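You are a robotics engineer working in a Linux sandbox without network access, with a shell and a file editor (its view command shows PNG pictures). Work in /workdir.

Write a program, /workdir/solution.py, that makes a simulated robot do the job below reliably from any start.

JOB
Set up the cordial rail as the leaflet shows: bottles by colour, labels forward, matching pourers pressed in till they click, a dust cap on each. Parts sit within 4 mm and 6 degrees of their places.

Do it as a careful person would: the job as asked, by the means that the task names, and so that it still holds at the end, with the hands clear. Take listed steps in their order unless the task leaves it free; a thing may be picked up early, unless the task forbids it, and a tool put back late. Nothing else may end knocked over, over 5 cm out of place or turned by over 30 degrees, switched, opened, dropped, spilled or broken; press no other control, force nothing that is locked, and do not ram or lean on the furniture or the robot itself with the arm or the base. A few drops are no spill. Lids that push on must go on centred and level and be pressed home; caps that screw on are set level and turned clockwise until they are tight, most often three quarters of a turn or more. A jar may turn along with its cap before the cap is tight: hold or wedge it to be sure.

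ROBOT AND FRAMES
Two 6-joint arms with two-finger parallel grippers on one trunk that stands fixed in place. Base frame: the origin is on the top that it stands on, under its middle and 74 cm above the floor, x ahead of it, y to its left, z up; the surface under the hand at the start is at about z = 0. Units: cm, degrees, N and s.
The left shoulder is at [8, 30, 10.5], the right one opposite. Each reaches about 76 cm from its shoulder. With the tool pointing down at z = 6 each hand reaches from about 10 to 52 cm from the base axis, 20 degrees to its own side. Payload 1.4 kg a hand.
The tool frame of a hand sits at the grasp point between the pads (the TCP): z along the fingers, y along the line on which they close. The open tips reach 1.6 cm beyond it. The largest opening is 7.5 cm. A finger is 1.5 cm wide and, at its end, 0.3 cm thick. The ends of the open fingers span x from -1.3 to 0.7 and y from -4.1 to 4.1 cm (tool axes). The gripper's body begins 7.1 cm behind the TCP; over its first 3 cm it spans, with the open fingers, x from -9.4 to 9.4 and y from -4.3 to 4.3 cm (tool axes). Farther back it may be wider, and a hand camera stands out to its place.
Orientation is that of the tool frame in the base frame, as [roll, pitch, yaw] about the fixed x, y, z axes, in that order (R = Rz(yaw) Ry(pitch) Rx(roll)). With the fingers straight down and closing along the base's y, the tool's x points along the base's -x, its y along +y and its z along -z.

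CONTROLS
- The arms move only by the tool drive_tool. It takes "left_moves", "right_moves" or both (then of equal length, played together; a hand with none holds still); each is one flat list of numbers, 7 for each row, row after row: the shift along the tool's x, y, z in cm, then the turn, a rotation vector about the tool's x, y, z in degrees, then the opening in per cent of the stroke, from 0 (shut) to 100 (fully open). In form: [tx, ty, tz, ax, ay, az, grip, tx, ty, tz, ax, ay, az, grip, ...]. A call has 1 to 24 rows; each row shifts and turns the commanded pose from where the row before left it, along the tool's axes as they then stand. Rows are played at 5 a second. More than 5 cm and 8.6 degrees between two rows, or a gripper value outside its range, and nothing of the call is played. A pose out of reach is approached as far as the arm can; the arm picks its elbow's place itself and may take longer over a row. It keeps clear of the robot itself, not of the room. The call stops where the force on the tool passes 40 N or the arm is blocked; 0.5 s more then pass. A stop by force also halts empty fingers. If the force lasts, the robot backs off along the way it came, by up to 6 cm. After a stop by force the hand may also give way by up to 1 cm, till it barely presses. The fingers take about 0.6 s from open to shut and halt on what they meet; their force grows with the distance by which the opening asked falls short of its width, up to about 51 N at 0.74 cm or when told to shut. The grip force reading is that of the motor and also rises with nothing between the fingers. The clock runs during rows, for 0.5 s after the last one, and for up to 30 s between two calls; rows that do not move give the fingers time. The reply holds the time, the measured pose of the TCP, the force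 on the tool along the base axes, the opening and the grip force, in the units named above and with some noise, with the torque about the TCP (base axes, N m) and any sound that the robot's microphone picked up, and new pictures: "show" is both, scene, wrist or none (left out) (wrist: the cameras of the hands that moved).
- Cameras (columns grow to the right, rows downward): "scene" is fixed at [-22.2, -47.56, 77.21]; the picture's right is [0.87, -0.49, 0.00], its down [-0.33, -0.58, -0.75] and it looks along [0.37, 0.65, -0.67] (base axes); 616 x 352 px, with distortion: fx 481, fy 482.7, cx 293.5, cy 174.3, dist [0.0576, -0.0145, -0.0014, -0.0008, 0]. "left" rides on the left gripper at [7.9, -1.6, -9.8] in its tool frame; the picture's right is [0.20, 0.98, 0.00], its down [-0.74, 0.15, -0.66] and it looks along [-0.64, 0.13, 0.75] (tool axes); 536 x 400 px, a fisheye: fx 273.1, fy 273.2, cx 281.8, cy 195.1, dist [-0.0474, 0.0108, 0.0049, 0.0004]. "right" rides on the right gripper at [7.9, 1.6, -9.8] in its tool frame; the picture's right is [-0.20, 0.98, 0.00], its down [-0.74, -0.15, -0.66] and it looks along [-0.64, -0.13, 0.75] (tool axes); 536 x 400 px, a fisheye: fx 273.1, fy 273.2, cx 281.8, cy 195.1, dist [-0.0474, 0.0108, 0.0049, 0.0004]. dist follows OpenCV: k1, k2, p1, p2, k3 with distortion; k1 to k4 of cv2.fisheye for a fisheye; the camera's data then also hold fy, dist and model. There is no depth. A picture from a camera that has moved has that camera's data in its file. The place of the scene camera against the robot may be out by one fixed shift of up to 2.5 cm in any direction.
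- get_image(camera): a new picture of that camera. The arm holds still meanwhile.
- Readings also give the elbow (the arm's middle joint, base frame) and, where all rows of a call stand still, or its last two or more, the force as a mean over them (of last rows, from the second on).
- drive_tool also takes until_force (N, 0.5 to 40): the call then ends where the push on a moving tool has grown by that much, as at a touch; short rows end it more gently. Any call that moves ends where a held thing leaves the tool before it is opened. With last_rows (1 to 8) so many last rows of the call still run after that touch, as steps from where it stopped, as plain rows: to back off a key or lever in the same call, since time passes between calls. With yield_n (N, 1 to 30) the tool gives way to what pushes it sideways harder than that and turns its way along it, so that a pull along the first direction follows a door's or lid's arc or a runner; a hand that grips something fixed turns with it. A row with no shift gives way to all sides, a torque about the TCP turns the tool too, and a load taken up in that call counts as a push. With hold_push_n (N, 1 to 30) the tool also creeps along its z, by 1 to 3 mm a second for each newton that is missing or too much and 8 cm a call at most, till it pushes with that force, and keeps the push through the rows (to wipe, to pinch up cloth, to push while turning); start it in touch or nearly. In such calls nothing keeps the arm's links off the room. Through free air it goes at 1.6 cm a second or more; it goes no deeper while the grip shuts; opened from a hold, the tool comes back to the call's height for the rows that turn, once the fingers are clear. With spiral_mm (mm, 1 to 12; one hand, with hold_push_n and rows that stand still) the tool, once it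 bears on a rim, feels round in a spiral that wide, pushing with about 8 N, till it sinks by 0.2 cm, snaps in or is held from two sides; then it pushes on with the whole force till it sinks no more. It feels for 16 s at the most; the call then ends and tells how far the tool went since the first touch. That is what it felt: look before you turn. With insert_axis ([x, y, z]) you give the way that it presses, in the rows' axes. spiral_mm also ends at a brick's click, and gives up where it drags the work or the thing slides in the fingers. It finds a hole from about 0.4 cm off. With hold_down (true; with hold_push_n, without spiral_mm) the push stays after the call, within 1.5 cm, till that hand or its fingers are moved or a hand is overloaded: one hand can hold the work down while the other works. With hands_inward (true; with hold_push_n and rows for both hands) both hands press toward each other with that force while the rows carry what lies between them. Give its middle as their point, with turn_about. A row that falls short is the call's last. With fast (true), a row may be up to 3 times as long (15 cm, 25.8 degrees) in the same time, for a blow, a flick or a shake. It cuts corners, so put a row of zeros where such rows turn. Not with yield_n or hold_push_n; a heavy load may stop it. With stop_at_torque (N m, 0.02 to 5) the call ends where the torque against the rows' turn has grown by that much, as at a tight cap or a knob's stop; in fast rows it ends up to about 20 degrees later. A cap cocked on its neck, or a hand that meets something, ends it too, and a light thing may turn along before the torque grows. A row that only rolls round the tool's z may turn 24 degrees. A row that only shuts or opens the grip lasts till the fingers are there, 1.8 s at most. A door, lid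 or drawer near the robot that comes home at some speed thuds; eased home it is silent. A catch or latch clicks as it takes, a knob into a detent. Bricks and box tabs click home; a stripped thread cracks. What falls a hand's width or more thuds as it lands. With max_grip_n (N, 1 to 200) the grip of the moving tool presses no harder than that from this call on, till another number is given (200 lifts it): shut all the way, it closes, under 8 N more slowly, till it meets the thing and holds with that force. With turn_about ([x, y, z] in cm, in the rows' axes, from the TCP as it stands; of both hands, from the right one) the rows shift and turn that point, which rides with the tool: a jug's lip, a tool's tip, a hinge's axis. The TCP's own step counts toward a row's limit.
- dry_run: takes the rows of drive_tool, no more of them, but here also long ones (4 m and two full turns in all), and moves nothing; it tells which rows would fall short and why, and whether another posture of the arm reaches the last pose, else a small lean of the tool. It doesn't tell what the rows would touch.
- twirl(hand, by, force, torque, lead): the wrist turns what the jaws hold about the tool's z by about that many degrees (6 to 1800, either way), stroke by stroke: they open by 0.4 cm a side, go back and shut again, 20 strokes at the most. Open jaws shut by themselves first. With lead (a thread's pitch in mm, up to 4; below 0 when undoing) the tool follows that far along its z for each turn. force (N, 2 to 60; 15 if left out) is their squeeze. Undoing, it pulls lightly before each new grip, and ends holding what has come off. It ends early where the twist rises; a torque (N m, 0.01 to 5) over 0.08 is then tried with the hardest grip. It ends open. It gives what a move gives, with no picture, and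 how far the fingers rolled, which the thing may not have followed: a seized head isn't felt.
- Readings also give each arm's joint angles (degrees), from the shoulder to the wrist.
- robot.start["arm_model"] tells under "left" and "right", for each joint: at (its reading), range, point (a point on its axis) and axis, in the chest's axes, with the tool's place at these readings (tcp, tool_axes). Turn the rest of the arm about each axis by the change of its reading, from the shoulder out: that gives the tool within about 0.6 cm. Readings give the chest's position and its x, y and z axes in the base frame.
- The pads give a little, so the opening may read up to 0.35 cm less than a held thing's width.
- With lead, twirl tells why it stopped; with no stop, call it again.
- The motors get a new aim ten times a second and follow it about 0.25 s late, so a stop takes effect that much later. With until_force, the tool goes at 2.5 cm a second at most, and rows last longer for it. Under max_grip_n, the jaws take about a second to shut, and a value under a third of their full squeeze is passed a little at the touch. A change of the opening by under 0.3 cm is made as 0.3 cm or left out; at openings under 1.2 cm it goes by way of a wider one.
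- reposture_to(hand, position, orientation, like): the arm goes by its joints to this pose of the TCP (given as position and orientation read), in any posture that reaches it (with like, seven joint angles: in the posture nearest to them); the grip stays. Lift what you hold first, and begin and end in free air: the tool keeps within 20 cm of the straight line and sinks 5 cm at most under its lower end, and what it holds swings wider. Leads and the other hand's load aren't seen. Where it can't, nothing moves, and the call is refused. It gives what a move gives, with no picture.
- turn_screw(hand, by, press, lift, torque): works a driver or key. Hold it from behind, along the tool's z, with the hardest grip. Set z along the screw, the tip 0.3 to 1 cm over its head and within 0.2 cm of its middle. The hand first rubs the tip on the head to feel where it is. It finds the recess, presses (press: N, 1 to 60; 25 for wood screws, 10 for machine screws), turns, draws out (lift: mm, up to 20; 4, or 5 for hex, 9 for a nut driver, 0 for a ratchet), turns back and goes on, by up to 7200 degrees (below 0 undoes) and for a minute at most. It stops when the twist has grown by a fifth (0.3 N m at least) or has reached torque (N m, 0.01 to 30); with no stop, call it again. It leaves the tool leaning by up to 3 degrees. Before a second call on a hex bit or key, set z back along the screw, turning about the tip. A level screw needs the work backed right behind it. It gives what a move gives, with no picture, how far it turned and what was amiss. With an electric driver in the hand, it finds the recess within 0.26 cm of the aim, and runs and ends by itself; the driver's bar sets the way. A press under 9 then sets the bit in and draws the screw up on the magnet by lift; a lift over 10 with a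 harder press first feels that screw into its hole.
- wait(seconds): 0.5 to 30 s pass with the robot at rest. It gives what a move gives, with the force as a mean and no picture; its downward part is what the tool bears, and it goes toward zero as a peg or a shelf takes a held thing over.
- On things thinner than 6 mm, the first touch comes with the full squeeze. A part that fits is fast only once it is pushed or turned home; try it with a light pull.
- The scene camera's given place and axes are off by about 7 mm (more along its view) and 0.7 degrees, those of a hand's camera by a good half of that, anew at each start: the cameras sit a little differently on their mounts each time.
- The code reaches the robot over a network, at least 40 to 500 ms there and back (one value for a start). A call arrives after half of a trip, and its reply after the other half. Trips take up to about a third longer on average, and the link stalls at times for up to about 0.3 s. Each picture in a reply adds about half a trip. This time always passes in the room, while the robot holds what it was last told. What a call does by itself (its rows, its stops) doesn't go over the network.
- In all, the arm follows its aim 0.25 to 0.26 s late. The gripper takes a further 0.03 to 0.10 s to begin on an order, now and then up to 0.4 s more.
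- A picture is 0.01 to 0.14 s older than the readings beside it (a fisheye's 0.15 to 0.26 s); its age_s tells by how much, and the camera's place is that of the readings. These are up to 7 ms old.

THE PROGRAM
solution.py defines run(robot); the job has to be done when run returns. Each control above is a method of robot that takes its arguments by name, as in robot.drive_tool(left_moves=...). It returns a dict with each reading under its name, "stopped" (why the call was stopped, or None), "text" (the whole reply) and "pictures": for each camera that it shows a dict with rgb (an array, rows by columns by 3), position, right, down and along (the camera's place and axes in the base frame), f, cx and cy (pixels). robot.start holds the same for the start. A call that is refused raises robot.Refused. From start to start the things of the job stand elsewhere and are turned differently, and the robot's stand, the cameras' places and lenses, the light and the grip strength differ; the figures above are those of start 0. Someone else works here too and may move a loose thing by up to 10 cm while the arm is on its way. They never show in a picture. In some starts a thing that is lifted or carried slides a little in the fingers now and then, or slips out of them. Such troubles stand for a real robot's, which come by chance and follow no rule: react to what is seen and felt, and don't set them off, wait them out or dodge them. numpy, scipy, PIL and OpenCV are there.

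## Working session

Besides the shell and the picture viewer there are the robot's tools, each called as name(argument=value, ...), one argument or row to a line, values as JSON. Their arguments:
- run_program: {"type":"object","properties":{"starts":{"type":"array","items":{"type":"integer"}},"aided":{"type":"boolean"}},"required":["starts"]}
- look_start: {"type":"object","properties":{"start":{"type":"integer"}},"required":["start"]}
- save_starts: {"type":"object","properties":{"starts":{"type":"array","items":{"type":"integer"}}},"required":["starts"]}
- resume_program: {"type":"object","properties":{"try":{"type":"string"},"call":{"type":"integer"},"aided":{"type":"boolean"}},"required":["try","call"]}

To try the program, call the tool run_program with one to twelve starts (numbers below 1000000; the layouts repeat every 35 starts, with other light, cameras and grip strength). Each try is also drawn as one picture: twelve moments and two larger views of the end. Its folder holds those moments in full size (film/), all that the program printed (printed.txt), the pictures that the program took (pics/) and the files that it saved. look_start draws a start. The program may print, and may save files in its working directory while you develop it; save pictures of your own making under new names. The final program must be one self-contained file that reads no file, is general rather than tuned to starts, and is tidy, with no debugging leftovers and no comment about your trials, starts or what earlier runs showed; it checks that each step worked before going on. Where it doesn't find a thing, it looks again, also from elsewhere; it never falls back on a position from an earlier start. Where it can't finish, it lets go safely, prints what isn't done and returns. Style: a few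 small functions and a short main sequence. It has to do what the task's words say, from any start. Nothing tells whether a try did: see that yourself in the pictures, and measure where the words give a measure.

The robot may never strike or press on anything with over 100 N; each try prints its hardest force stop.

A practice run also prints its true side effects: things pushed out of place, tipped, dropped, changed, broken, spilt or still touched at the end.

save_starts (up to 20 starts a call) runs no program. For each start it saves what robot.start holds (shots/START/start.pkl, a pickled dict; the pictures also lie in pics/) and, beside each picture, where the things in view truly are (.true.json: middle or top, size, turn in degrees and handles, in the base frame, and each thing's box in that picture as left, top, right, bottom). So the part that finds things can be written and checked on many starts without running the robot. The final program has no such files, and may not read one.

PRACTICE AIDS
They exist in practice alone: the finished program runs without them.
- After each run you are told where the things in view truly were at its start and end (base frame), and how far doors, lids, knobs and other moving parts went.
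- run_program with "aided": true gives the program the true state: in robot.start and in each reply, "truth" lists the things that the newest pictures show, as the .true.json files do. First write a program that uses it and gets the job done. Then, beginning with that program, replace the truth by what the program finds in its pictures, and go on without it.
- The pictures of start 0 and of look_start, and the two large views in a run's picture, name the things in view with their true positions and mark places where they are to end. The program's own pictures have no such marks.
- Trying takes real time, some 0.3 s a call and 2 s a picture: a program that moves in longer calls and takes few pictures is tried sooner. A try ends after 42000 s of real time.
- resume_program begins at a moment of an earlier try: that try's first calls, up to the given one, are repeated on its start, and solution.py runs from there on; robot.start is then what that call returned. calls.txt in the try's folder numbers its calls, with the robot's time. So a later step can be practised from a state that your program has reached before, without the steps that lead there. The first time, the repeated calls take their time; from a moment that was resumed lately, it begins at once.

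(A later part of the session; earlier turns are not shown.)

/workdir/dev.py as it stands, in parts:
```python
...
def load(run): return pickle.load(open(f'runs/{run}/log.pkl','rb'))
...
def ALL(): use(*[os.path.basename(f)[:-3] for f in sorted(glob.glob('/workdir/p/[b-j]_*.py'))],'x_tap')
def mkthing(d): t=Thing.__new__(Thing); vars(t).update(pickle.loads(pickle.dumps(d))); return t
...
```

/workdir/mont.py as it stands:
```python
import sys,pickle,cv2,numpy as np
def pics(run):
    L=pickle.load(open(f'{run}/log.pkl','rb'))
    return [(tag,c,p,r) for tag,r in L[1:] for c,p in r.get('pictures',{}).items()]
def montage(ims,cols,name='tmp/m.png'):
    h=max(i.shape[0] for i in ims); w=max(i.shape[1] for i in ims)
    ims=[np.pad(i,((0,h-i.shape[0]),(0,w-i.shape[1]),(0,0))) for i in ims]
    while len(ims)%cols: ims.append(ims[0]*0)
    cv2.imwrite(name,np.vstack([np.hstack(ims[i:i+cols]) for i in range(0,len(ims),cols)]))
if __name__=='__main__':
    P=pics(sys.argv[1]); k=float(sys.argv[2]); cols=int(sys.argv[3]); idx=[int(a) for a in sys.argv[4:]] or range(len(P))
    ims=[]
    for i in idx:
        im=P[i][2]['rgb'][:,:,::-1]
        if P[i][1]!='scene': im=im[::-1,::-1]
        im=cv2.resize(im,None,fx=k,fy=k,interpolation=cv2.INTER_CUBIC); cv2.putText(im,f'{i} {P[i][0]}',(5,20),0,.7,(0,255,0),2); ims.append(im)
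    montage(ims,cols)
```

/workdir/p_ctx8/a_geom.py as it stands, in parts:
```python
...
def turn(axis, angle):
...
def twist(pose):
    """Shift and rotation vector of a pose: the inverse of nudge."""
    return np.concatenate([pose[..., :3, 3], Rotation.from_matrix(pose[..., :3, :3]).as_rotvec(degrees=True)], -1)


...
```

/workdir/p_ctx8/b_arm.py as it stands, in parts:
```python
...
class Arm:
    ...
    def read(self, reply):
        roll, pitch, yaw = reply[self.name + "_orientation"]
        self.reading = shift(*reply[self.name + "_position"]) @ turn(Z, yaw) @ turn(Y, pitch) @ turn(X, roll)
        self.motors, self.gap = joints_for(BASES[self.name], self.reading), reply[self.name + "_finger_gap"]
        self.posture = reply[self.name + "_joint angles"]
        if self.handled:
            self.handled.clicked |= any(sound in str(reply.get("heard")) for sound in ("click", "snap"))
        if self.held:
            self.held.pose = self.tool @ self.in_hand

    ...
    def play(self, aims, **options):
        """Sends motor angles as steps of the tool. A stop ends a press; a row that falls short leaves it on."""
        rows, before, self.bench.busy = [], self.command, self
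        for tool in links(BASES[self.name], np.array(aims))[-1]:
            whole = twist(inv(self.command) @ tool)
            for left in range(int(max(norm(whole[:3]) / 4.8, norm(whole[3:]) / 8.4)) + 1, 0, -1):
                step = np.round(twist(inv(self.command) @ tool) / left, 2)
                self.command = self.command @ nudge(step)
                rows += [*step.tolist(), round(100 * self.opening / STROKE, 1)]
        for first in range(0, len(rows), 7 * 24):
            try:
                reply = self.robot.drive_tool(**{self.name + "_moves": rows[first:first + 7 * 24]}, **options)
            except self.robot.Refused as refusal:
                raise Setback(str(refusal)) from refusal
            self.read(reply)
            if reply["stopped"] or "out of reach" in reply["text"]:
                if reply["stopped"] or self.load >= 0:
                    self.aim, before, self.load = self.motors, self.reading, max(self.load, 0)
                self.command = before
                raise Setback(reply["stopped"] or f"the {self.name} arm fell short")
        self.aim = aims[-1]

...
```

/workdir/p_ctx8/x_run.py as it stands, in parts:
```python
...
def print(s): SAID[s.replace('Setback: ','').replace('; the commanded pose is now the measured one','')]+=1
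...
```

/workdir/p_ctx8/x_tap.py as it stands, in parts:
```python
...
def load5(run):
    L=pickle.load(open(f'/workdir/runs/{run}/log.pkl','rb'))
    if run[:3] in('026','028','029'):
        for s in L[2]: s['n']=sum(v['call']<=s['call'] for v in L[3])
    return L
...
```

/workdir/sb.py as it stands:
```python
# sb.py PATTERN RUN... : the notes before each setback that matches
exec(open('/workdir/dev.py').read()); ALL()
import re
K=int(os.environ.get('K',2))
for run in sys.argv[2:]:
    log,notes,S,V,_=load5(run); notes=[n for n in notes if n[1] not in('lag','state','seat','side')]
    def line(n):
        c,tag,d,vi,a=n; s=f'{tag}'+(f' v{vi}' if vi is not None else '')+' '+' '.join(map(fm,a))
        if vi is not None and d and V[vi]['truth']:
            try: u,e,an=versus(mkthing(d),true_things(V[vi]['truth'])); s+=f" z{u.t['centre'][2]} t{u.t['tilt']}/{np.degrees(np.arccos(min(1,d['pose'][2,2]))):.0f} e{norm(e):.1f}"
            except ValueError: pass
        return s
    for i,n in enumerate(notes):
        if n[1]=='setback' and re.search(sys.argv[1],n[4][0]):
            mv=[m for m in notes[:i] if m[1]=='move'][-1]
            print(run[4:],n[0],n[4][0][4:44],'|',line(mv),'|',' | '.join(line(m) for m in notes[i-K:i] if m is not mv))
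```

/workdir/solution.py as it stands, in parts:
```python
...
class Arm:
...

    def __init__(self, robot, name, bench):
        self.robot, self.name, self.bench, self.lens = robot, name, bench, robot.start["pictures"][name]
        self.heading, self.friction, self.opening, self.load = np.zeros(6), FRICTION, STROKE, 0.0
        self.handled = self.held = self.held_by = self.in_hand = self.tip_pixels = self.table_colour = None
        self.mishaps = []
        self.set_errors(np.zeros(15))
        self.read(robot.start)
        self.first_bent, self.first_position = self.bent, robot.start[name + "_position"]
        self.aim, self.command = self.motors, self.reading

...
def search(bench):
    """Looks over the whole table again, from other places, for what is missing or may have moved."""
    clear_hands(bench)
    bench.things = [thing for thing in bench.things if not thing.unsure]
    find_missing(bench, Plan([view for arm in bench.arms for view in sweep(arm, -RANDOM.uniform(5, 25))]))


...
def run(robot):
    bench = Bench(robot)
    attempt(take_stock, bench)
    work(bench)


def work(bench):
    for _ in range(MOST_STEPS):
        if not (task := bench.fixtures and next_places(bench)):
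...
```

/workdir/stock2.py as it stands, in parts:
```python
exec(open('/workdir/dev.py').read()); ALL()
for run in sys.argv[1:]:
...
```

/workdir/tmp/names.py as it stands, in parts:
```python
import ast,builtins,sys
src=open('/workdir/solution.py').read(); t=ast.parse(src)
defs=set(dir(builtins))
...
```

run_program(
  starts=[22,23,24,25,26,27,28,29,30],
  aided=true,
)

```text
start 22: the program ran to its end; ended at 2469 s after 1263 calls; force stops 0; side effects: none; picture: runs/030_start22/film.png
truly, at the start (base frame, cm): cherry cordial bottle middle [54.4, 23.1, 8.3], turned -36.0 degrees; black dust cap middle [40.4, -39.4, 3.4], turned 96.0 degrees; lemon cordial bottle middle [20.9, 18.3, 8.3], turned -149.0 degrees; black dust cap middle [28.4, -34.4, 2.6], turned 19.0 degrees; mint cordial bottle middle [41.6, 33.5, 8.3], turned 134.0 degrees; black dust cap middle [17.7, -12.4, 2.6], turned -107.0 degrees; violet cordial bottle middle [25.1, 10.3, 8.3], turned -94.0 degrees; black dust cap middle [35.4, -45.3, 3.4], turned -74.0 degrees; red pourer middle [37.7, -26.6, 1.5], turned -170.0 degrees; yellow pourer middle [44.2, -25.0, 1.5], turned 64.0 degrees; green pourer middle [46.0, -42.2, 4.8], turned -74.0 degrees; pourer holder middle [42.7, -40.0, 1.5], turned -74.0 degrees; leaflet middle [60.0, -6.2, 13.3], turned -94.0 degrees
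truly, at the end (base frame, cm): black dust cap middle [36.0, -1.0, 20.8], turned 154.0 degrees; lemon cordial bottle middle [36.1, -0.9, 8.8], turned -89.0 degrees; black dust cap middle [36.1, -9.4, 20.8], turned 119.0 degrees; mint cordial bottle middle [36.2, -9.3, 8.8], turned -90.0 degrees; violet cordial bottle middle [36.2, -17.5, 8.8], turned -90.0 degrees; black dust cap middle [36.2, -17.5, 20.8], turned -2.0 degrees; yellow pourer middle [36.1, -0.9, 18.8], turned -149.0 degrees; green pourer middle [36.2, -9.3, 18.8], turned -7.0 degrees; purple pourer middle [36.2, -17.5, 18.8], turned -36.0 degrees
The rail is set up.

start 23: the program ran to its end; ended at 2715 s after 1440 calls; force stops 0; side effects: none; picture: runs/030_start23/film.png
truly, at the start (base frame, cm): cherry cordial bottle middle [28.5, 0.3, 8.3], turned -108.0 degrees; black dust cap middle [45.5, -43.4, 2.6], turned -41.0 degrees; lemon cordial bottle middle [13.2, -15.8, 8.3], turned 80.0 degrees; black dust cap middle [32.3, -57.5, 3.4], turned 50.0 degrees; mint cordial bottle middle [24.1, 8.2, 8.3], turned -84.0 degrees; black dust cap middle [13.3, -38.8, 2.6], turned 136.0 degrees; violet cordial bottle middle [45.8, -13.7, 8.3], turned 77.0 degrees; black dust cap middle [15.0, -64.7, 2.6], turned 168.0 degrees; red pourer middle [36.5, -53.0, 4.8], turned -90.0 degrees; yellow pourer middle [47.2, -53.6, 1.5], turned 72.0 degrees; green pourer middle [36.5, -59.0, 4.8], turned -90.0 degrees; purple pourer middle [38.8, -69.1, 1.5], turned -5.0 degrees; pourer holder middle [34.0, -56.0, 1.5], turned -90.0 degrees; scrap tray middle [35.0, 71.0, 1.3], turned -90.0 degrees
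truly, at the end (base frame, cm): cherry cordial bottle middle [35.8, -12.2, 8.8], turned -90.0 degrees; black dust cap middle [36.2, -29.2, 20.8], turned -83.0 degrees; lemon cordial bottle middle [36.2, -20.7, 8.8], turned -91.0 degrees; black dust cap middle [36.1, -20.7, 20.8], turned 106.0 degrees; mint cordial bottle middle [36.2, -29.2, 8.8], turned -88.0 degrees; black dust cap middle [35.8, -12.1, 20.8], turned -84.0 degrees; violet cordial bottle middle [35.9, -37.8, 8.8], turned -91.0 degrees; black dust cap middle [35.9, -37.7, 20.8], turned -96.0 degrees; red pourer middle [35.8, -12.2, 18.8], turned 9.0 degrees; yellow pourer middle [36.2, -20.7, 18.8], turned -161.0 degrees; green pourer middle [36.2, -29.2, 18.8], turned -31.0 degrees; purple pourer middle [35.9, -37.8, 18.8], turned -166.0 degrees
The rail is set up.

start 24: the program ran to its end; ended at 3215 s after 1559 calls; force stops 0; side effects: none; picture: runs/030_start24/film.png
truly, at the start (base frame, cm): cherry cordial bottle middle [50.6, 31.1, 8.3], turned 63.0 degrees; black dust cap middle [19.6, -16.3, 3.4], turned -96.0 degrees; lemon cordial bottle middle [19.5, 38.4, 8.3], turned -47.0 degrees; black dust cap middle [19.0, -22.3, 3.4], turned -96.0 degrees; mint cordial bottle middle [29.7, 38.8, 8.3], turned -12.0 degrees; black dust cap middle [13.3, -13.4, 3.4], turned -141.0 degrees; violet cordial bottle middle [47.2, 19.3, 8.3], turned 101.0 degrees; black dust cap middle [14.0, -21.8, 3.4], turned -96.0 degrees; red pourer middle [25.3, -11.6, 1.5], turned -24.0 degrees; yellow pourer middle [31.0, -17.4, 4.8], turned -96.0 degrees; green pourer middle [22.2, -27.9, 1.5], turned 5.0 degrees; purple pourer middle [49.9, -27.4, 1.5], turned -36.0 degrees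; pourer holder middle [22.8, -19.6, 1.5], turned -96.0 degrees; leaflet middle [61.9, 5.0, 13.3], turned -90.0 degrees
truly, at the end (base frame, cm): cherry cordial bottle middle [35.9, 17.6, 8.8], turned -90.0 degrees; black dust cap middle [36.1, 9.3, 20.8], turned -41.0 degrees; lemon cordial bottle middle [36.2, 9.3, 8.8], turned -92.0 degrees; black dust cap middle [35.8, 0.9, 20.8], turned -56.0 degrees; mint cordial bottle middle [35.9, 1.0, 8.8], turned -90.0 degrees; black dust cap middle [35.9, 17.7, 20.8], turned -49.0 degrees; violet cordial bottle middle [35.9, -7.8, 8.8], turned -90.0 degrees; black dust cap middle [35.8, -7.8, 20.8], turned -67.0 degrees; red pourer middle [35.9, 17.6, 18.8], turned -112.0 degrees; yellow pourer middle [36.2, 9.3, 18.8], turned -40.0 degrees; green pourer middle [35.9, 1.0, 18.8], turned -166.0 degrees; purple pourer middle [35.9, -7.8, 18.8], turned -164.0 degrees
stopped in row 10 (left hand): the held thing left the tool | the cap cannot be set down as it is held | While freeing the hands: a pose is out of reach | The rail is set up.

start 25: the program ran to its end; ended at 3034 s after 1520 calls; force stops 0; side effects: none; picture: runs/030_start25/film.png
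truly, at the start (base frame, cm): cherry cordial bottle middle [50.0, 22.2, 8.3], turned 30.0 degrees; black dust cap middle [29.7, -44.7, 3.4], turned 144.0 degrees; lemon cordial bottle middle [21.9, 17.5, 8.3], turned -62.0 degrees; black dust cap middle [15.0, -46.0, 2.6], turned -163.0 degrees; mint cordial bottle middle [38.2, 22.1, 8.3], turned -14.0 degrees; black dust cap middle [26.2, -40.9, 3.4], turned 147.0 degrees; violet cordial bottle middle [44.5, 4.4, 8.3], turned -33.0 degrees; black dust cap middle [20.0, -47.2, 2.6], turned 87.0 degrees; red pourer middle [34.8, -36.9, 1.5], turned 164.0 degrees; yellow pourer middle [47.0, -40.9, 1.4], turned -14.0 degrees; green pourer middle [35.2, -55.4, 1.5], turned -23.0 degrees; purple pourer middle [40.6, -54.8, 1.5], turned 155.0 degrees; pourer holder middle [34.0, -46.0, 1.5], turned -90.0 degrees; leaflet middle [59.8, -8.8, 13.3], turned -91.0 degrees
truly, at the end (base frame, cm): cherry cordial bottle middle [36.1, -2.2, 8.8], turned -90.0 degrees; black dust cap middle [36.0, -19.1, 20.8], turned -122.0 degrees; lemon cordial bottle middle [36.1, -10.7, 8.8], turned -90.0 degrees; black dust cap middle [36.0, -2.3, 20.8], turned 39.0 degrees; mint cordial bottle middle [36.1, -19.1, 8.8], turned -87.0 degrees; black dust cap middle [36.2, -27.8, 20.8], turned -138.0 degrees; violet cordial bottle middle [36.2, -27.8, 8.8], turned -88.0 degrees; black dust cap middle [36.0, -10.7, 20.9], turned -166.0 degrees; red pourer middle [36.1, -2.2, 18.8], turned 116.0 degrees; yellow pourer middle [36.1, -10.7, 18.8], turned 164.0 degrees; green pourer middle [36.1, -19.1, 18.8], turned -173.0 degrees; purple pourer middle [36.2, -27.8, 18.8], turned 165.0 degrees
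stopped in row 10 (right hand): the held thing left the tool | The rail is set up.

start 26: the program ran to its end; ended at 3310 s after 1714 calls; force stops 0; side effects: none; picture: runs/030_start26/film.png
truly, at the start (base frame, cm): cherry cordial bottle middle [66.1, 36.3, 8.3], turned -142.0 degrees; black dust cap middle [18.5, 6.8, 3.4], turned 11.0 degrees; lemon cordial bottle middle [50.8, 29.5, 8.3], turned -107.0 degrees; black dust cap middle [15.9, 3.5, 3.4], turned -169.0 degrees; mint cordial bottle middle [46.3, 50.7, 8.3], turned -66.0 degrees; black dust cap middle [12.8, 11.7, 3.4], turned -178.0 degrees; violet cordial bottle middle [70.1, 24.9, 8.3], turned 112.0 degrees; black dust cap middle [7.5, 3.0, 3.4], turned -27.0 degrees; red pourer middle [21.0, 3.1, 4.8], turned -126.0 degrees; yellow pourer middle [26.5, 5.4, 1.5], turned -26.0 degrees; green pourer middle [14.9, -15.4, 1.5], turned 114.0 degrees; purple pourer middle [22.9, -12.3, 1.5], turned -168.0 degrees; leaflet middle [55.7, -14.1, 13.3], turned -134.0 degrees; pourer holder middle [17.2, 2.2, 1.5], turned -126.0 degrees
truly, at the end (base frame, cm): cherry cordial bottle middle [52.3, 22.4, 8.8], turned -134.0 degrees; black dust cap middle [40.2, 10.6, 20.9], turned 38.0 degrees; lemon cordial bottle middle [46.3, 16.5, 8.8], turned -133.0 degrees; black dust cap middle [46.2, 16.5, 20.8], turned -144.0 degrees; mint cordial bottle middle [40.2, 10.5, 8.8], turned -135.0 degrees; black dust cap middle [52.3, 22.4, 20.8], turned -75.0 degrees; violet cordial bottle middle [34.4, 4.7, 8.8], turned -136.0 degrees; black dust cap middle [34.4, 4.7, 20.8], turned 97.0 degrees; red pourer middle [52.3, 22.4, 18.8], turned -54.0 degrees; yellow pourer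 middle [46.3, 16.5, 18.8], turned 172.0 degrees; green pourer middle [40.2, 10.5, 18.8], turned -128.0 degrees; purple pourer middle [34.4, 4.7, 18.8], turned 122.0 degrees
a pose is out of reach x2 | the left arm fell short x2 | While freeing the hands: the left arm fell short | the red pourer is not where it was | The rail is set up.

start 27: the program ran to its end; ended at 3613 s after 1588 calls; force stops 0; side effects: none; picture: runs/030_start27/film.png
truly, at the start (base frame, cm): cherry cordial bottle middle [57.3, 30.9, 8.3], turned -174.0 degrees; black dust cap middle [28.1, -35.6, 3.4], turned -81.0 degrees; lemon cordial bottle middle [18.1, 14.3, 8.3], turned -68.0 degrees; black dust cap middle [29.1, -41.5, 3.4], turned -81.0 degrees; mint cordial bottle middle [29.0, 19.7, 8.3], turned 134.0 degrees; black dust cap middle [26.7, -25.3, 2.6], turned 0.0 degrees; violet cordial bottle middle [42.8, 29.9, 8.3], turned 31.0 degrees; black dust cap middle [24.2, -42.4, 3.4], turned -81.0 degrees; red pourer middle [33.8, -26.4, 1.5], turned -9.0 degrees; yellow pourer middle [43.5, -21.0, 1.5], turned 50.0 degrees; green pourer middle [35.1, -40.6, 4.8], turned -81.0 degrees; purple pourer middle [40.5, -39.6, 4.8], turned -81.0 degrees; pourer holder middle [32.1, -38.0, 1.5], turned -81.0 degrees; leaflet middle [61.2, 1.5, 13.3], turned -82.0 degrees
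truly, at the end (base frame, cm): cherry cordial bottle middle [36.2, 7.5, 8.8], turned -89.0 degrees; black dust cap middle [35.9, -0.8, 20.8], turned 17.0 degrees; lemon cordial bottle middle [35.9, -0.8, 8.8], turned -89.0 degrees; black dust cap middle [36.1, -17.8, 20.8], turned -64.0 degrees; mint cordial bottle middle [36.0, -9.1, 8.8], turned -88.0 degrees; violet cordial bottle middle [36.1, -17.8, 8.8], turned -90.0 degrees; black dust cap middle [36.0, -9.1, 20.8], turned 24.0 degrees; green pourer middle [36.0, -9.1, 18.8], turned 23.0 degrees; purple pourer middle [36.1, -17.8, 18.8], turned -47.0 degrees
The rail is set up.

start 28: the program ran to its end; ended at 3022 s after 1470 calls; force stops 0; side effects: none; picture: runs/030_start28/film.png
truly, at the start (base frame, cm): cherry cordial bottle middle [48.8, 38.4, 8.3], turned 82.0 degrees; black dust cap middle [42.8, -2.0, 2.6], turned 166.0 degrees; lemon cordial bottle middle [34.3, 26.5, 8.3], turned 60.0 degrees; black dust cap middle [28.6, -31.8, 3.4], turned -90.0 degrees; mint cordial bottle middle [39.1, 35.7, 8.3], turned 0.0 degrees; black dust cap middle [18.6, -13.2, 2.6], turned 172.0 degrees; violet cordial bottle middle [45.9, 24.5, 8.3], turned 68.0 degrees; black dust cap middle [23.6, -31.7, 3.4], turned -90.0 degrees; red pourer middle [34.6, -25.8, 4.8], turned -90.0 degrees; yellow pourer middle [41.7, -20.5, 1.4], turned 56.0 degrees; green pourer middle [34.6, -31.8, 4.8], turned -90.0 degrees; purple pourer middle [51.1, -26.1, 1.5], turned -138.0 degrees; pourer holder middle [32.1, -28.8, 1.5], turned -90.0 degrees; leaflet middle [61.3, 8.9, 13.3], turned -91.0 degrees
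truly, at the end (base frame, cm): cherry cordial bottle middle [36.2, 17.7, 8.8], turned -91.0 degrees; black dust cap middle [36.0, 0.9, 20.8], turned 123.0 degrees; lemon cordial bottle middle [36.1, 9.2, 8.8], turned -92.0 degrees; black dust cap middle [36.1, -7.6, 20.8], turned 27.0 degrees; mint cordial bottle middle [36.1, 1.0, 8.8], turned -92.0 degrees; black dust cap middle [36.1, 17.7, 20.8], turned -136.0 degrees; violet cordial bottle middle [36.1, -7.6, 8.8], turned -88.0 degrees; black dust cap middle [36.1, 9.1, 20.8], turned -101.0 degrees; red pourer middle [36.2, 17.7, 18.8], turned -48.0 degrees; yellow pourer middle [36.1, 9.2, 18.8], turned -108.0 degrees; green pourer middle [36.1, 1.0, 18.8], turned -15.0 degrees; purple pourer middle [36.1, -7.6, 18.8], turned 119.0 degrees
The rail is set up.

start 29: the program ran to its end; ended at 2960 s after 1459 calls; force stops 0; side effects: none; picture: runs/030_start29/film.png
truly, at the start (base frame, cm): cherry cordial bottle middle [43.0, 58.8, 8.3], turned -86.0 degrees; black dust cap middle [17.7, 1.6, 3.4], turned 126.0 degrees; lemon cordial bottle middle [15.3, 35.7, 8.3], turned -146.0 degrees; black dust cap middle [20.8, -15.8, 2.6], turned 118.0 degrees; mint cordial bottle middle [12.2, 61.0, 8.3], turned 88.0 degrees; black dust cap middle [13.2, -1.0, 3.4], turned -79.0 degrees; violet cordial bottle middle [23.5, 47.3, 8.3], turned -178.0 degrees; black dust cap middle [25.2, -19.7, 2.6], turned 101.0 degrees; red pourer middle [24.0, 1.2, 4.8], turned -79.0 degrees; yellow pourer middle [34.5, 1.4, 1.5], turned -74.0 degrees; green pourer middle [29.3, -10.9, 1.5], turned 71.0 degrees; purple pourer middle [42.6, -15.5, 1.5], turned 13.0 degrees; leaflet middle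 [54.5, 24.1, 13.3], turned -76.0 degrees; pourer holder middle [22.1, -2.3, 1.5], turned -79.0 degrees
truly, at the end (base frame, cm): cherry cordial bottle middle [31.2, 37.7, 8.8], turned -90.0 degrees; black dust cap middle [31.2, 12.5, 20.8], turned 143.0 degrees; lemon cordial bottle middle [31.0, 29.3, 8.8], turned -89.0 degrees; black dust cap middle [31.1, 37.7, 20.8], turned 160.0 degrees; mint cordial bottle middle [31.2, 20.7, 8.8], turned -90.0 degrees; black dust cap middle [31.2, 20.7, 20.8], turned -79.0 degrees; violet cordial bottle middle [31.1, 12.5, 8.8], turned -89.0 degrees; black dust cap middle [31.0, 29.3, 20.8], turned 123.0 degrees; red pourer middle [31.2, 37.7, 18.8], turned -12.0 degrees; yellow pourer middle [31.0, 29.3, 18.8], turned 39.0 degrees; green pourer middle [31.2, 20.7, 18.8], turned -125.0 degrees; purple pourer middle [31.1, 12.5, 18.8], turned -113.0 degrees
the yellow pourer is not where it was | a pose is out of reach | The rail is set up.

start 30: the program ran to its end; ended at 3021 s after 1494 calls; force stops 0; side effects: none; picture: runs/030_start30/film.png
truly, at the start (base frame, cm): cherry cordial bottle middle [22.0, 63.3, 8.3], turned -51.0 degrees; black dust cap middle [19.5, 0.1, 3.4], turned 10.0 degrees; lemon cordial bottle middle [16.7, 40.3, 8.3], turned 58.0 degrees; black dust cap middle [16.0, -17.7, 2.6], turned -120.0 degrees; mint cordial bottle middle [0.7, 54.0, 8.3], turned -22.0 degrees; black dust cap middle [7.3, 8.2, 2.6], turned -39.0 degrees; violet cordial bottle middle [25.0, 54.5, 8.3], turned -5.0 degrees; black dust cap middle [14.7, -7.3, 3.4], turned -90.0 degrees; red pourer middle [25.7, -1.4, 4.8], turned -90.0 degrees; yellow pourer middle [40.6, -7.1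, 1.5], turned 38.0 degrees; green pourer middle [22.4, -18.6, 1.5], turned -6.0 degrees; purple pourer middle [40.9, -13.3, 1.5], turned 45.0 degrees; leaflet middle [47.0, 35.8, 13.3], turned -89.0 degrees; pourer holder middle [23.2, -4.4, 1.5], turned -90.0 degrees
truly, at the end (base frame, cm): cherry cordial bottle middle [26.1, 37.7, 8.8], turned -90.0 degrees; black dust cap middle [26.0, 20.9, 20.9], turned 42.0 degrees; lemon cordial bottle middle [26.1, 29.2, 8.8], turned -89.0 degrees; black dust cap middle [26.0, 29.2, 20.9], turned -38.0 degrees; mint cordial bottle middle [26.1, 20.9, 8.8], turned -90.0 degrees; black dust cap middle [26.2, 12.5, 20.8], turned -1.0 degrees; violet cordial bottle middle [26.2, 12.4, 8.8], turned -90.0 degrees; black dust cap middle [26.0, 37.8, 20.8], turned 23.0 degrees; red pourer middle [26.1, 37.7, 18.8], turned -10.0 degrees; yellow pourer middle [26.1, 29.2, 18.8], turned -142.0 degrees; green pourer middle [26.1, 20.9, 18.8], turned -105.0 degrees; purple pourer middle [26.2, 12.4, 18.8], turned -110.0 degrees
The rail is set up.
```

```bash
cd /workdir && export OMP_NUM_THREADS=1 && cat > endt.py <<'E'
# endt.py RUN.. : last true state of each part, snaps and other sounds
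import pickle,sys,collections,numpy as np
for run in sys.argv[1:]:
    log=pickle.load(open(f'runs/{run}/log.pkl','rb'))[0]; T=[]
    for _,_,r in log[::-1][:70]:
        for t in r.get('truth',[]):
            if 'centre' in t and not any(u['name']==t['name'] and np.linalg.norm(np.subtract(u['centre'],t['centre']))<2 for u in T): T.append(t)
    k=lambda w:[t for t in T if t['name'].endswith(w)]
    print(run,'yaw',[t['yaw'] for t in k('bottle')],'tilt',max(t['tilt'] for t in k('bottle')+k('pourer')+k('cap')),[t['centre'][2] for t in k('pourer')],[t['centre'][2] for t in k('cap')],dict(collections.Counter(str(r['heard']) for _,_,r in log if r.get('heard'))))
E
python3 endt.py 030_start{22..30}; python3 sb.py "" 030_start{22..30} | cut -c1-170 | head -30
```

```text
030_start22 yaw [-90.0, -89.0, -90.0, -90.0] tilt 2 [18.8, 18.8, 18.8, 18.8] [20.8, 20.8, 20.8, 20.8] {'snap': 4}
030_start23 yaw [-90.0, -91.0, -88.0, -91.0] tilt 2 [18.8, 18.8, 18.8, 18.8] [20.8, 20.8, 20.8, 20.8, 23.0] {'snap': 4}
030_start24 yaw [-90.0, -92.0, -90.0, -90.0] tilt 2 [18.8, 18.8, 18.8, 18.8] [20.8, 20.8, 20.8, 20.8] {'snap': 4}
030_start25 yaw [-90.0, -90.0, -87.0, -88.0] tilt 5 [18.8, 18.8, 18.8, 18.8] [20.8, 20.8, 20.8, 20.9] {'snap': 4}
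030_start26 yaw [-134.0, -133.0, -135.0, -136.0] tilt 3 [18.8, 18.8, 18.8, 18.8] [20.9, 20.8, 20.8, 20.8] {'snap': 4}
030_start27 yaw [-89.0, -89.0, -88.0, -90.0] tilt 3 [18.8, 18.8, 18.8, 18.8] [20.8, 20.8, 20.9, 20.8] {'snap': 4}
030_start28 yaw [-91.0, -92.0, -92.0, -88.0] tilt 1 [18.8, 18.8, 18.8, 18.8] [20.8, 20.8, 20.8, 20.8] {'snap': 4}
030_start29 yaw [-90.0, -89.0, -90.0, -89.0] tilt 1 [18.8, 18.8, 18.8, 18.8] [20.8, 20.8, 20.8, 20.8] {'snap': 4}
030_start30 yaw [-90.0, -89.0, -90.0, -90.0] tilt 5 [18.8, 18.8, 18.8, 18.8] [20.9, 20.9, 20.8, 20.8] {'snap': 4}
start24 437 ped in row 10 (left hand): the held thin | move 7.88 left 8.80 0.00 40 True | refit v113 0.72 0.43705884 z8.3 t0/0 e0.3 | gripped 5.18
start24 1398 cap cannot be set down as it is held | move 9.28 left 4.20 0.00 50 True | slid v320 [0.48] z8.7 t1/89 e4.6 | held v320 [0.48] 1.78 z8.7 t1/89 e4.6
start25 406 ped in row 10 (right hand): the held thi | move 9.35 right 6.00 0.00 80 True | refit v109 0.60 0.6629714 z1.4 t90/90 e0.5 | gripped 0.70
start26 385 se is out of reach | move 7.29 left 8.80 0.00 50 False | refit v104 0.73 0.37226796 z8.3 t0/0 e1.0 | gripped 5.16
start26 471 left arm fell short | move 2.95 left 8.80 0.00 30 True | down [ 0.15 -0.12  0.2 ] [ 0.3   1.01  0.71 -0.35 -1.61 -0.35] | refit v124 0.79 0.30895427 z8.8 t0/1
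start26 619 red pourer is not where it was | move 4.41 left 4.30 0.00 40 True | inspect v154 0.67 [0.03 0.17 0.  ] -122.38 z18.9 t0/1 e1.0 | refit v155 0.21 0.5364018 z18
start26 1126 se is out of reach | move 4.63 left 3.70 0.00 40 True | inspect v264 0.70 [0.04 0.75 0.  ] -133.45 z21.9 t2/2 e0.7 | refit v265 0.95 0.7595588 z21.9 t2/2 e1.
start26 1316 left arm fell short | move 5.51 left 3.70 0.00 50 True | refit v305 0.71 0.60332745 z3.4 t0/0 e0.6 | refit v306 0.77 0.4600302 z3.4 t0/0 e0.3
start29 892 yellow pourer is not where it was | move 11.67 right 6.00 0.00 70 True | refit v216 0.17 0.0 z1.5 t90/89 e10.5
start29 1301 se is out of reach | move 3.83 left 3.70 0.00 40 True | press -27 False [0.21 0.13 0.33] [-0.03  4.58  6.49  8.59 -9.28  0.5 ] 1.73 | refit v305 0.95 0.76089
```

```bash
cd /workdir && export OMP_NUM_THREADS=1 && cat > tilts.py <<'E'
import pickle,sys,collections,glob,numpy as np
C=collections.defaultdict(collections.Counter)
for f in sorted(sum((glob.glob(f'runs/{p}*/log.pkl') for p in sys.argv[1:]),[])):
    log=pickle.load(open(f,'rb'))[0]; T=[]
    for _,_,r in log[::-1][:60]:
        for t in r.get('truth',[]):
            if 'centre' in t and not any(u['name']==t['name'] and np.linalg.norm(np.subtract(u['centre'],t['centre']))<4 for u in T): T.append(t)
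    for t in T:
        k=t['name'].split()[-1]; C[k][t['tilt']]+=1
        if k=='cap' and t['centre'][2]>19:
            p=min([u for u in T if u['name'].endswith('pourer')],key=lambda u:np.linalg.norm(np.subtract(u['centre'],t['centre'])))
            C['capz'][t['centre'][2]]+=1
            if t['tilt']>2: print(f[5:-8],t['centre'],t['tilt'],p['centre'],p['tilt'])
for k,v in C.items(): print(k,sorted(v.items()))
E
python3 tilts.py 028 029 030
```

```text
028_start0 [20.8, 12.2, 20.9] 4 [20.8, 12.3, 18.8] 0
028_start3 [40.0, 10.5, 20.9] 5 [40.2, 10.5, 18.8] 0
028_start33 [15.8, -28.9, 21.8] 6 [15.9, -29.1, 18.8] 0
029_start14 [46.2, 16.6, 20.9] 3 [46.1, 16.6, 18.8] 0
029_start19 [26.0, 32.8, 20.9] 3 [26.1, 32.7, 18.8] 0
029_start20 [36.2, 10.7, 20.9] 5 [36.2, 10.8, 18.8] 0
029_start7 [30.9, 4.1, 20.9] 3 [30.9, 4.3, 18.8] 0
030_start25 [36.0, -10.7, 20.9] 5 [36.1, -10.7, 18.8] 0
030_start26 [40.2, 10.6, 20.9] 3 [40.2, 10.5, 18.8] 0
030_start26 [46.2, 16.5, 20.8] 3 [46.3, 16.5, 18.8] 0
030_start27 [36.1, 7.6, 20.9] 3 [36.2, 7.5, 18.8] 0
030_start30 [26.0, 20.9, 20.9] 5 [26.1, 20.9, 18.8] 0
030_start30 [26.0, 29.2, 20.9] 3 [26.1, 29.2, 18.8] 0
bottle [(0, 108)]
cap [(0, 31), (1, 42), (2, 21), (3, 7), (4, 1), (5, 4), (6, 1), (89, 1)]
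capz [(20.8, 92), (20.9, 11), (21.8, 1)]
pourer [(0, 106), (90, 2)]
holder [(0, 27)]
leaflet [(0, 27)]
```

```bash
cd /workdir && export OMP_NUM_THREADS=1 && cat > captilt.py <<'E'
exec(open('/workdir/dev.py').read()); ALL()
for run in sys.argv[1:]:
    log,notes,S,V,lens=load5(run)
    for i,n in enumerate(notes):
        if n[1]=='press' and n[2]['kind']=='cap':
            th=mkthing(n[2]); c=n[0]; d=[m for m in notes[:i] if m[1] in('down','gripped')][-1]; mv=[m for m in notes[:i] if m[1]=='move'][-1]
            def tl(c):
                T=[t for t in log[c][2].get('truth',[]) if t['name'].endswith('cap') and norm(np.subtract(t['centre'],th.middle))<3]
                return f"{T[0]['tilt']}/{T[0]['centre'][2]-20:.1f}" if T else '-'
            seq=[tl(k) for k in range(d[0]-2,c+9)]; fin=[s for s in seq if s!='-'][-1:]
            if fin and int(fin[0].split('/')[0])>=int(os.environ.get('M',3)):
                arm=mv[4][1]; ax=lambda k:(turn(Z,log[k][2][arm+'_orientation'][2])@turn(Y,log[k][2][arm+'_orientation'][1])@turn(X,log[k][2][arm+'_orientation'][0]))
                k0=max(k for k in range(d[0]) if log[k][0]=='drive_tool')
                print(run[4:],c,d[1],mv[4][1:5],' '.join(s for s in seq if s!='-'),'| est tilt %.1f->%.1f'%tuple(np.degrees(np.arccos(x['pose'][2,2])) for x in (d[2],n[2])),'tool turn',twist(inv(ax(k0))@ax(c))[3:],twist(inv(ax(k0))@ax(c+2))[3:])
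E
python3 captilt.py 030_start{22..30} 029_start{7,14,19,20} 028_start{0,3}
```

```text
start25 1278 gripped ('right', 3.7, 0.0, 40) 6/1.9 6/1.9 5/1.9 5/1.7 5/1.4 5/1.0 5/0.9 5/0.9 5/0.9 5/0.9 5/0.9 5/0.9 5/0.9 5/0.9 5/0.9 5/0.9 5/0.9 5/0.9 5/0.9 5/0.9 | est tilt 4.8->5.4 tool turn [ 0.2   1.4  -0.35] [-0.1 -0.8 -0. ]
start26 1416 gripped ('left', 3.7, 0.0, 50) 3/1.8 3/1.8 3/1.9 3/1.8 3/1.6 3/1.2 2/0.8 2/0.9 3/0.9 3/0.8 3/0.8 3/0.8 3/0.8 3/0.8 3/0.8 3/0.8 3/0.8 3/0.8 3/0.8 3/0.8 | est tilt 3.5->3.2 tool turn [-0.    2.53  0.45] [-0.14 -0.1   0.09]
start26 1525 gripped ('left', 3.7, 0.0, 40) 3/1.9 3/1.9 3/1.9 3/1.8 3/1.6 3/1.5 3/1.2 3/0.9 3/0.9 3/0.9 3/0.9 3/0.9 3/0.9 3/0.9 3/0.9 3/0.9 3/0.9 3/0.9 3/0.9 3/0.9 | est tilt 3.7->3.7 tool turn [ 1.82  1.64 -0.73] [ 0.32 -0.21  0.15]
start27 1226 gripped ('left', 3.7, 0.0, 40) 5/1.9 5/1.9 5/1.9 5/1.9 5/1.5 5/1.5 6/1.5 5/1.3 5/0.9 5/0.9 5/0.9 4/0.9 3/0.9 3/0.9 3/0.9 3/0.9 3/0.9 3/0.9 3/0.9 3/0.9 | est tilt 5.0->5.6 tool turn [-0.86  1.41  0.2 ] [-0.1  -0.8   0.05]
start30 1223 gripped ('left', 3.7, 0.0, 40) 3/1.8 3/1.8 3/1.8 3/1.7 3/1.5 3/1.3 3/0.9 3/0.9 3/0.9 3/0.9 3/0.9 3/0.9 3/0.9 3/0.9 3/0.9 3/0.9 3/0.9 3/0.9 3/0.9 3/0.9 | est tilt 1.7->2.5 tool turn [0.63 1.79 0.27] [ 0.13 -0.61  0.11]
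start30 1349 gripped ('left', 3.7, 0.0, 40) 6/1.9 6/1.9 6/1.9 7/1.9 6/1.8 6/1.8 6/1.8 5/0.9 5/0.9 5/0.9 5/0.9 5/0.9 5/0.9 5/0.9 5/0.9 5/0.9 5/0.9 5/0.9 5/0.9 5/0.9 | est tilt 3.6->4.3 tool turn [1.05 1.19 0.15] [ 0.51 -1.01  0.11]
start7 1458 down ('left', 0, 50, True) 4/1.9 4/1.9 4/1.9 4/1.9 4/1.9 4/1.9 4/1.9 4/1.6 4/1.5 4/1.5 3/1.4 4/0.9 4/0.9 4/0.9 4/0.9 3/0.9 3/0.9 3/0.9 3/0.9 3/0.9 3/0.9 3/0.9 3/0.9 | est tilt 3.5->3.4 tool turn [-0.99  1.51  0.07] [-0.86 -0.93  0.73]
start14 1418 gripped ('left', 0, 40, True) 4/1.9 4/1.9 4/1.9 3/1.8 3/1.5 3/1.5 3/1.2 4/0.9 3/0.9 3/0.9 3/0.9 3/0.9 3/0.9 3/0.9 3/0.9 3/0.9 3/0.9 3/0.9 3/0.9 3/0.9 | est tilt 5.2->4.1 tool turn [0.62 1.78 0.45] [ 0.24 -0.59 -0.12]
start19 1241 gripped ('left', 0, 40, True) 3/1.9 3/1.9 3/1.9 3/1.9 3/1.5 3/1.5 3/1.1 3/0.9 3/0.9 3/0.9 3/0.9 3/0.9 3/0.9 3/0.9 3/0.9 3/0.9 3/0.9 3/0.9 3/0.9 3/0.9 | est tilt 2.6->2.8 tool turn [0.17 2.21 0.49] [ 0.3  -0.3   0.01]
start20 1428 down ('left', 0, 40, True) 5/1.9 5/1.9 5/1.9 5/1.9 5/1.9 5/1.9 5/1.9 5/1.8 5/1.5 5/1.5 5/1.0 5/0.9 5/0.9 5/0.9 5/0.9 5/0.9 5/0.9 5/0.9 5/0.9 5/0.9 5/0.9 5/0.9 5/0.9 | est tilt 2.3->1.6 tool turn [ 0.68  1.4  -0.12] [-0.22 -0.73  0.61]
start0 1552 down ('right', 0, 40, True) 3/1.9 3/1.9 3/1.9 3/1.9 3/1.9 3/1.9 4/1.9 4/1.8 4/1.5 4/1.5 4/1.1 4/0.9 4/0.9 4/0.9 4/0.9 4/0.9 4/0.9 4/0.9 4/0.9 4/0.9 4/0.9 4/0.9 4/0.9 | est tilt 2.3->3.4 tool turn [1.24 2.1  0.  ] [ 0.57 -0.79 -0.19]
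start3 1331 down ('left', 0, 40, True) 5/1.9 5/1.9 5/1.9 5/1.9 5/1.9 5/1.9 5/1.9 5/1.9 5/1.5 5/1.5 5/1.4 5/1.1 5/0.9 5/0.9 5/0.9 5/0.9 5/0.9 5/0.9 5/0.9 5/0.9 5/0.9 5/0.9 5/0.9 | est tilt 2.0->2.8 tool turn [0.14 1.61 0.88] [ 0.06 -0.71 -0.39]
```

```bash
cd /workdir && export OMP_NUM_THREADS=1 && cat > fin.py <<'E'
# builds the final, self-contained solution.py from p/a..i (strips practice notes)
import glob,re,ast,collections
s=''.join(open(f).read() for f in sorted(glob.glob('/workdir/p/[a-j]_*.py')))
s=re.sub(r' +for view in views:\n +note\(.*\n','',s)
s=re.sub(r'(?m)^ +(note|state)\(.*\n','',s)
a='    work(bench)\n\n\ndef work(bench):\n'; assert a in s; s=s.replace(a,'')
T=ast.parse(s); assert not re.search(r'\b(note|state|TAP|pickle|truth|open)\(',s)
loads=collections.Counter([n.id for n in ast.walk(T) if isinstance(n,ast.Name) and isinstance(n.ctx,ast.Load)]+[n.attr for n in ast.walk(T) if isinstance(n,ast.Attribute) and isinstance(n.ctx,ast.Load)])
for n in ast.walk(T):
    if isinstance(n,(ast.FunctionDef,ast.ClassDef)) and not loads[n.name] and n.name not in('run','__init__'): print('unused def',n.name)
    if isinstance(n,ast.alias) and not loads[n.asname or n.name]: print('unused import',n.name)
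    if isinstance(n,ast.Attribute) and isinstance(n.ctx,ast.Store) and not loads[n.attr]: print('unused attr',n.attr)
    if isinstance(n,ast.Name) and isinstance(n.ctx,ast.Store) and not loads[n.id] and n.id!='_': print('unused name',n.id)
    if isinstance(n,ast.FunctionDef):
        L={m.id for m in ast.walk(n) if isinstance(m,ast.Name) and isinstance(m.ctx,ast.Load)}
        for x in {m.id for m in ast.walk(n) if isinstance(m,ast.Name) and isinstance(m.ctx,ast.Store)}|{a.arg for a in n.args.args}:
            if x not in L and x not in('_','self'): print('unused local',n.name,x)
open('/workdir/solution.py','w').write(s); open('/workdir/final.py','w').write(s)
print(len(s.split('\n')),'lines; longest',max(map(len,s.split('\n'))))
E
python3 fin.py && python3 -c "import solution" && tail -45 solution.py
```

```text
1838 lines; longest 154
    """Inspects every pocket once more."""
    for bottle in [thing for thing in bench.things if thing.kind == "bottle" and thing.place]:
        attempt(inspect, bench, bottle)


def undone(bench):
    """The parts that are not as the leaflet shows."""
    done = [(thing.base.colour, thing.kind) for thing in bench.things if thing.done]
    return [f"the {kind} of the {name} cordial" for (colour, name), kind in product(enumerate(COLOURS), BULK) if (colour, kind) not in done]


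def clear_hands(bench):
    for arm in sorted(bench.arms, key=lambda arm: not arm.held):
        if arm.held:
            put(arm)
        park(arm)


def attempt(step, bench, *arguments):
    """Takes a step; if it meets with a setback, the hands are freed for the next."""
    try:
        step(bench, *arguments)
    except Setback as setback:
        print(f"Setback: {setback}")
        bench.busy.mishaps.append(bench.busy.tool)
        for _ in range(6):
            try:
                for arm in (bench.busy, bench.busy.other):
                    recover(arm)
                return
            except Setback as further:
                print(f"While freeing the hands: {further}")


def run(robot):
    bench = Bench(robot)
    attempt(take_stock, bench)
    for _ in range(MOST_STEPS):
        if not (task := bench.fixtures and next_places(bench)):
            break
        attempt(advance, bench, *task)
        if not next_places(bench):
            review(bench)
    attempt(clear_hands, bench)
    print("Not done: " + ", ".join(undone(bench)) if undone(bench) else "The rail is set up.")
```

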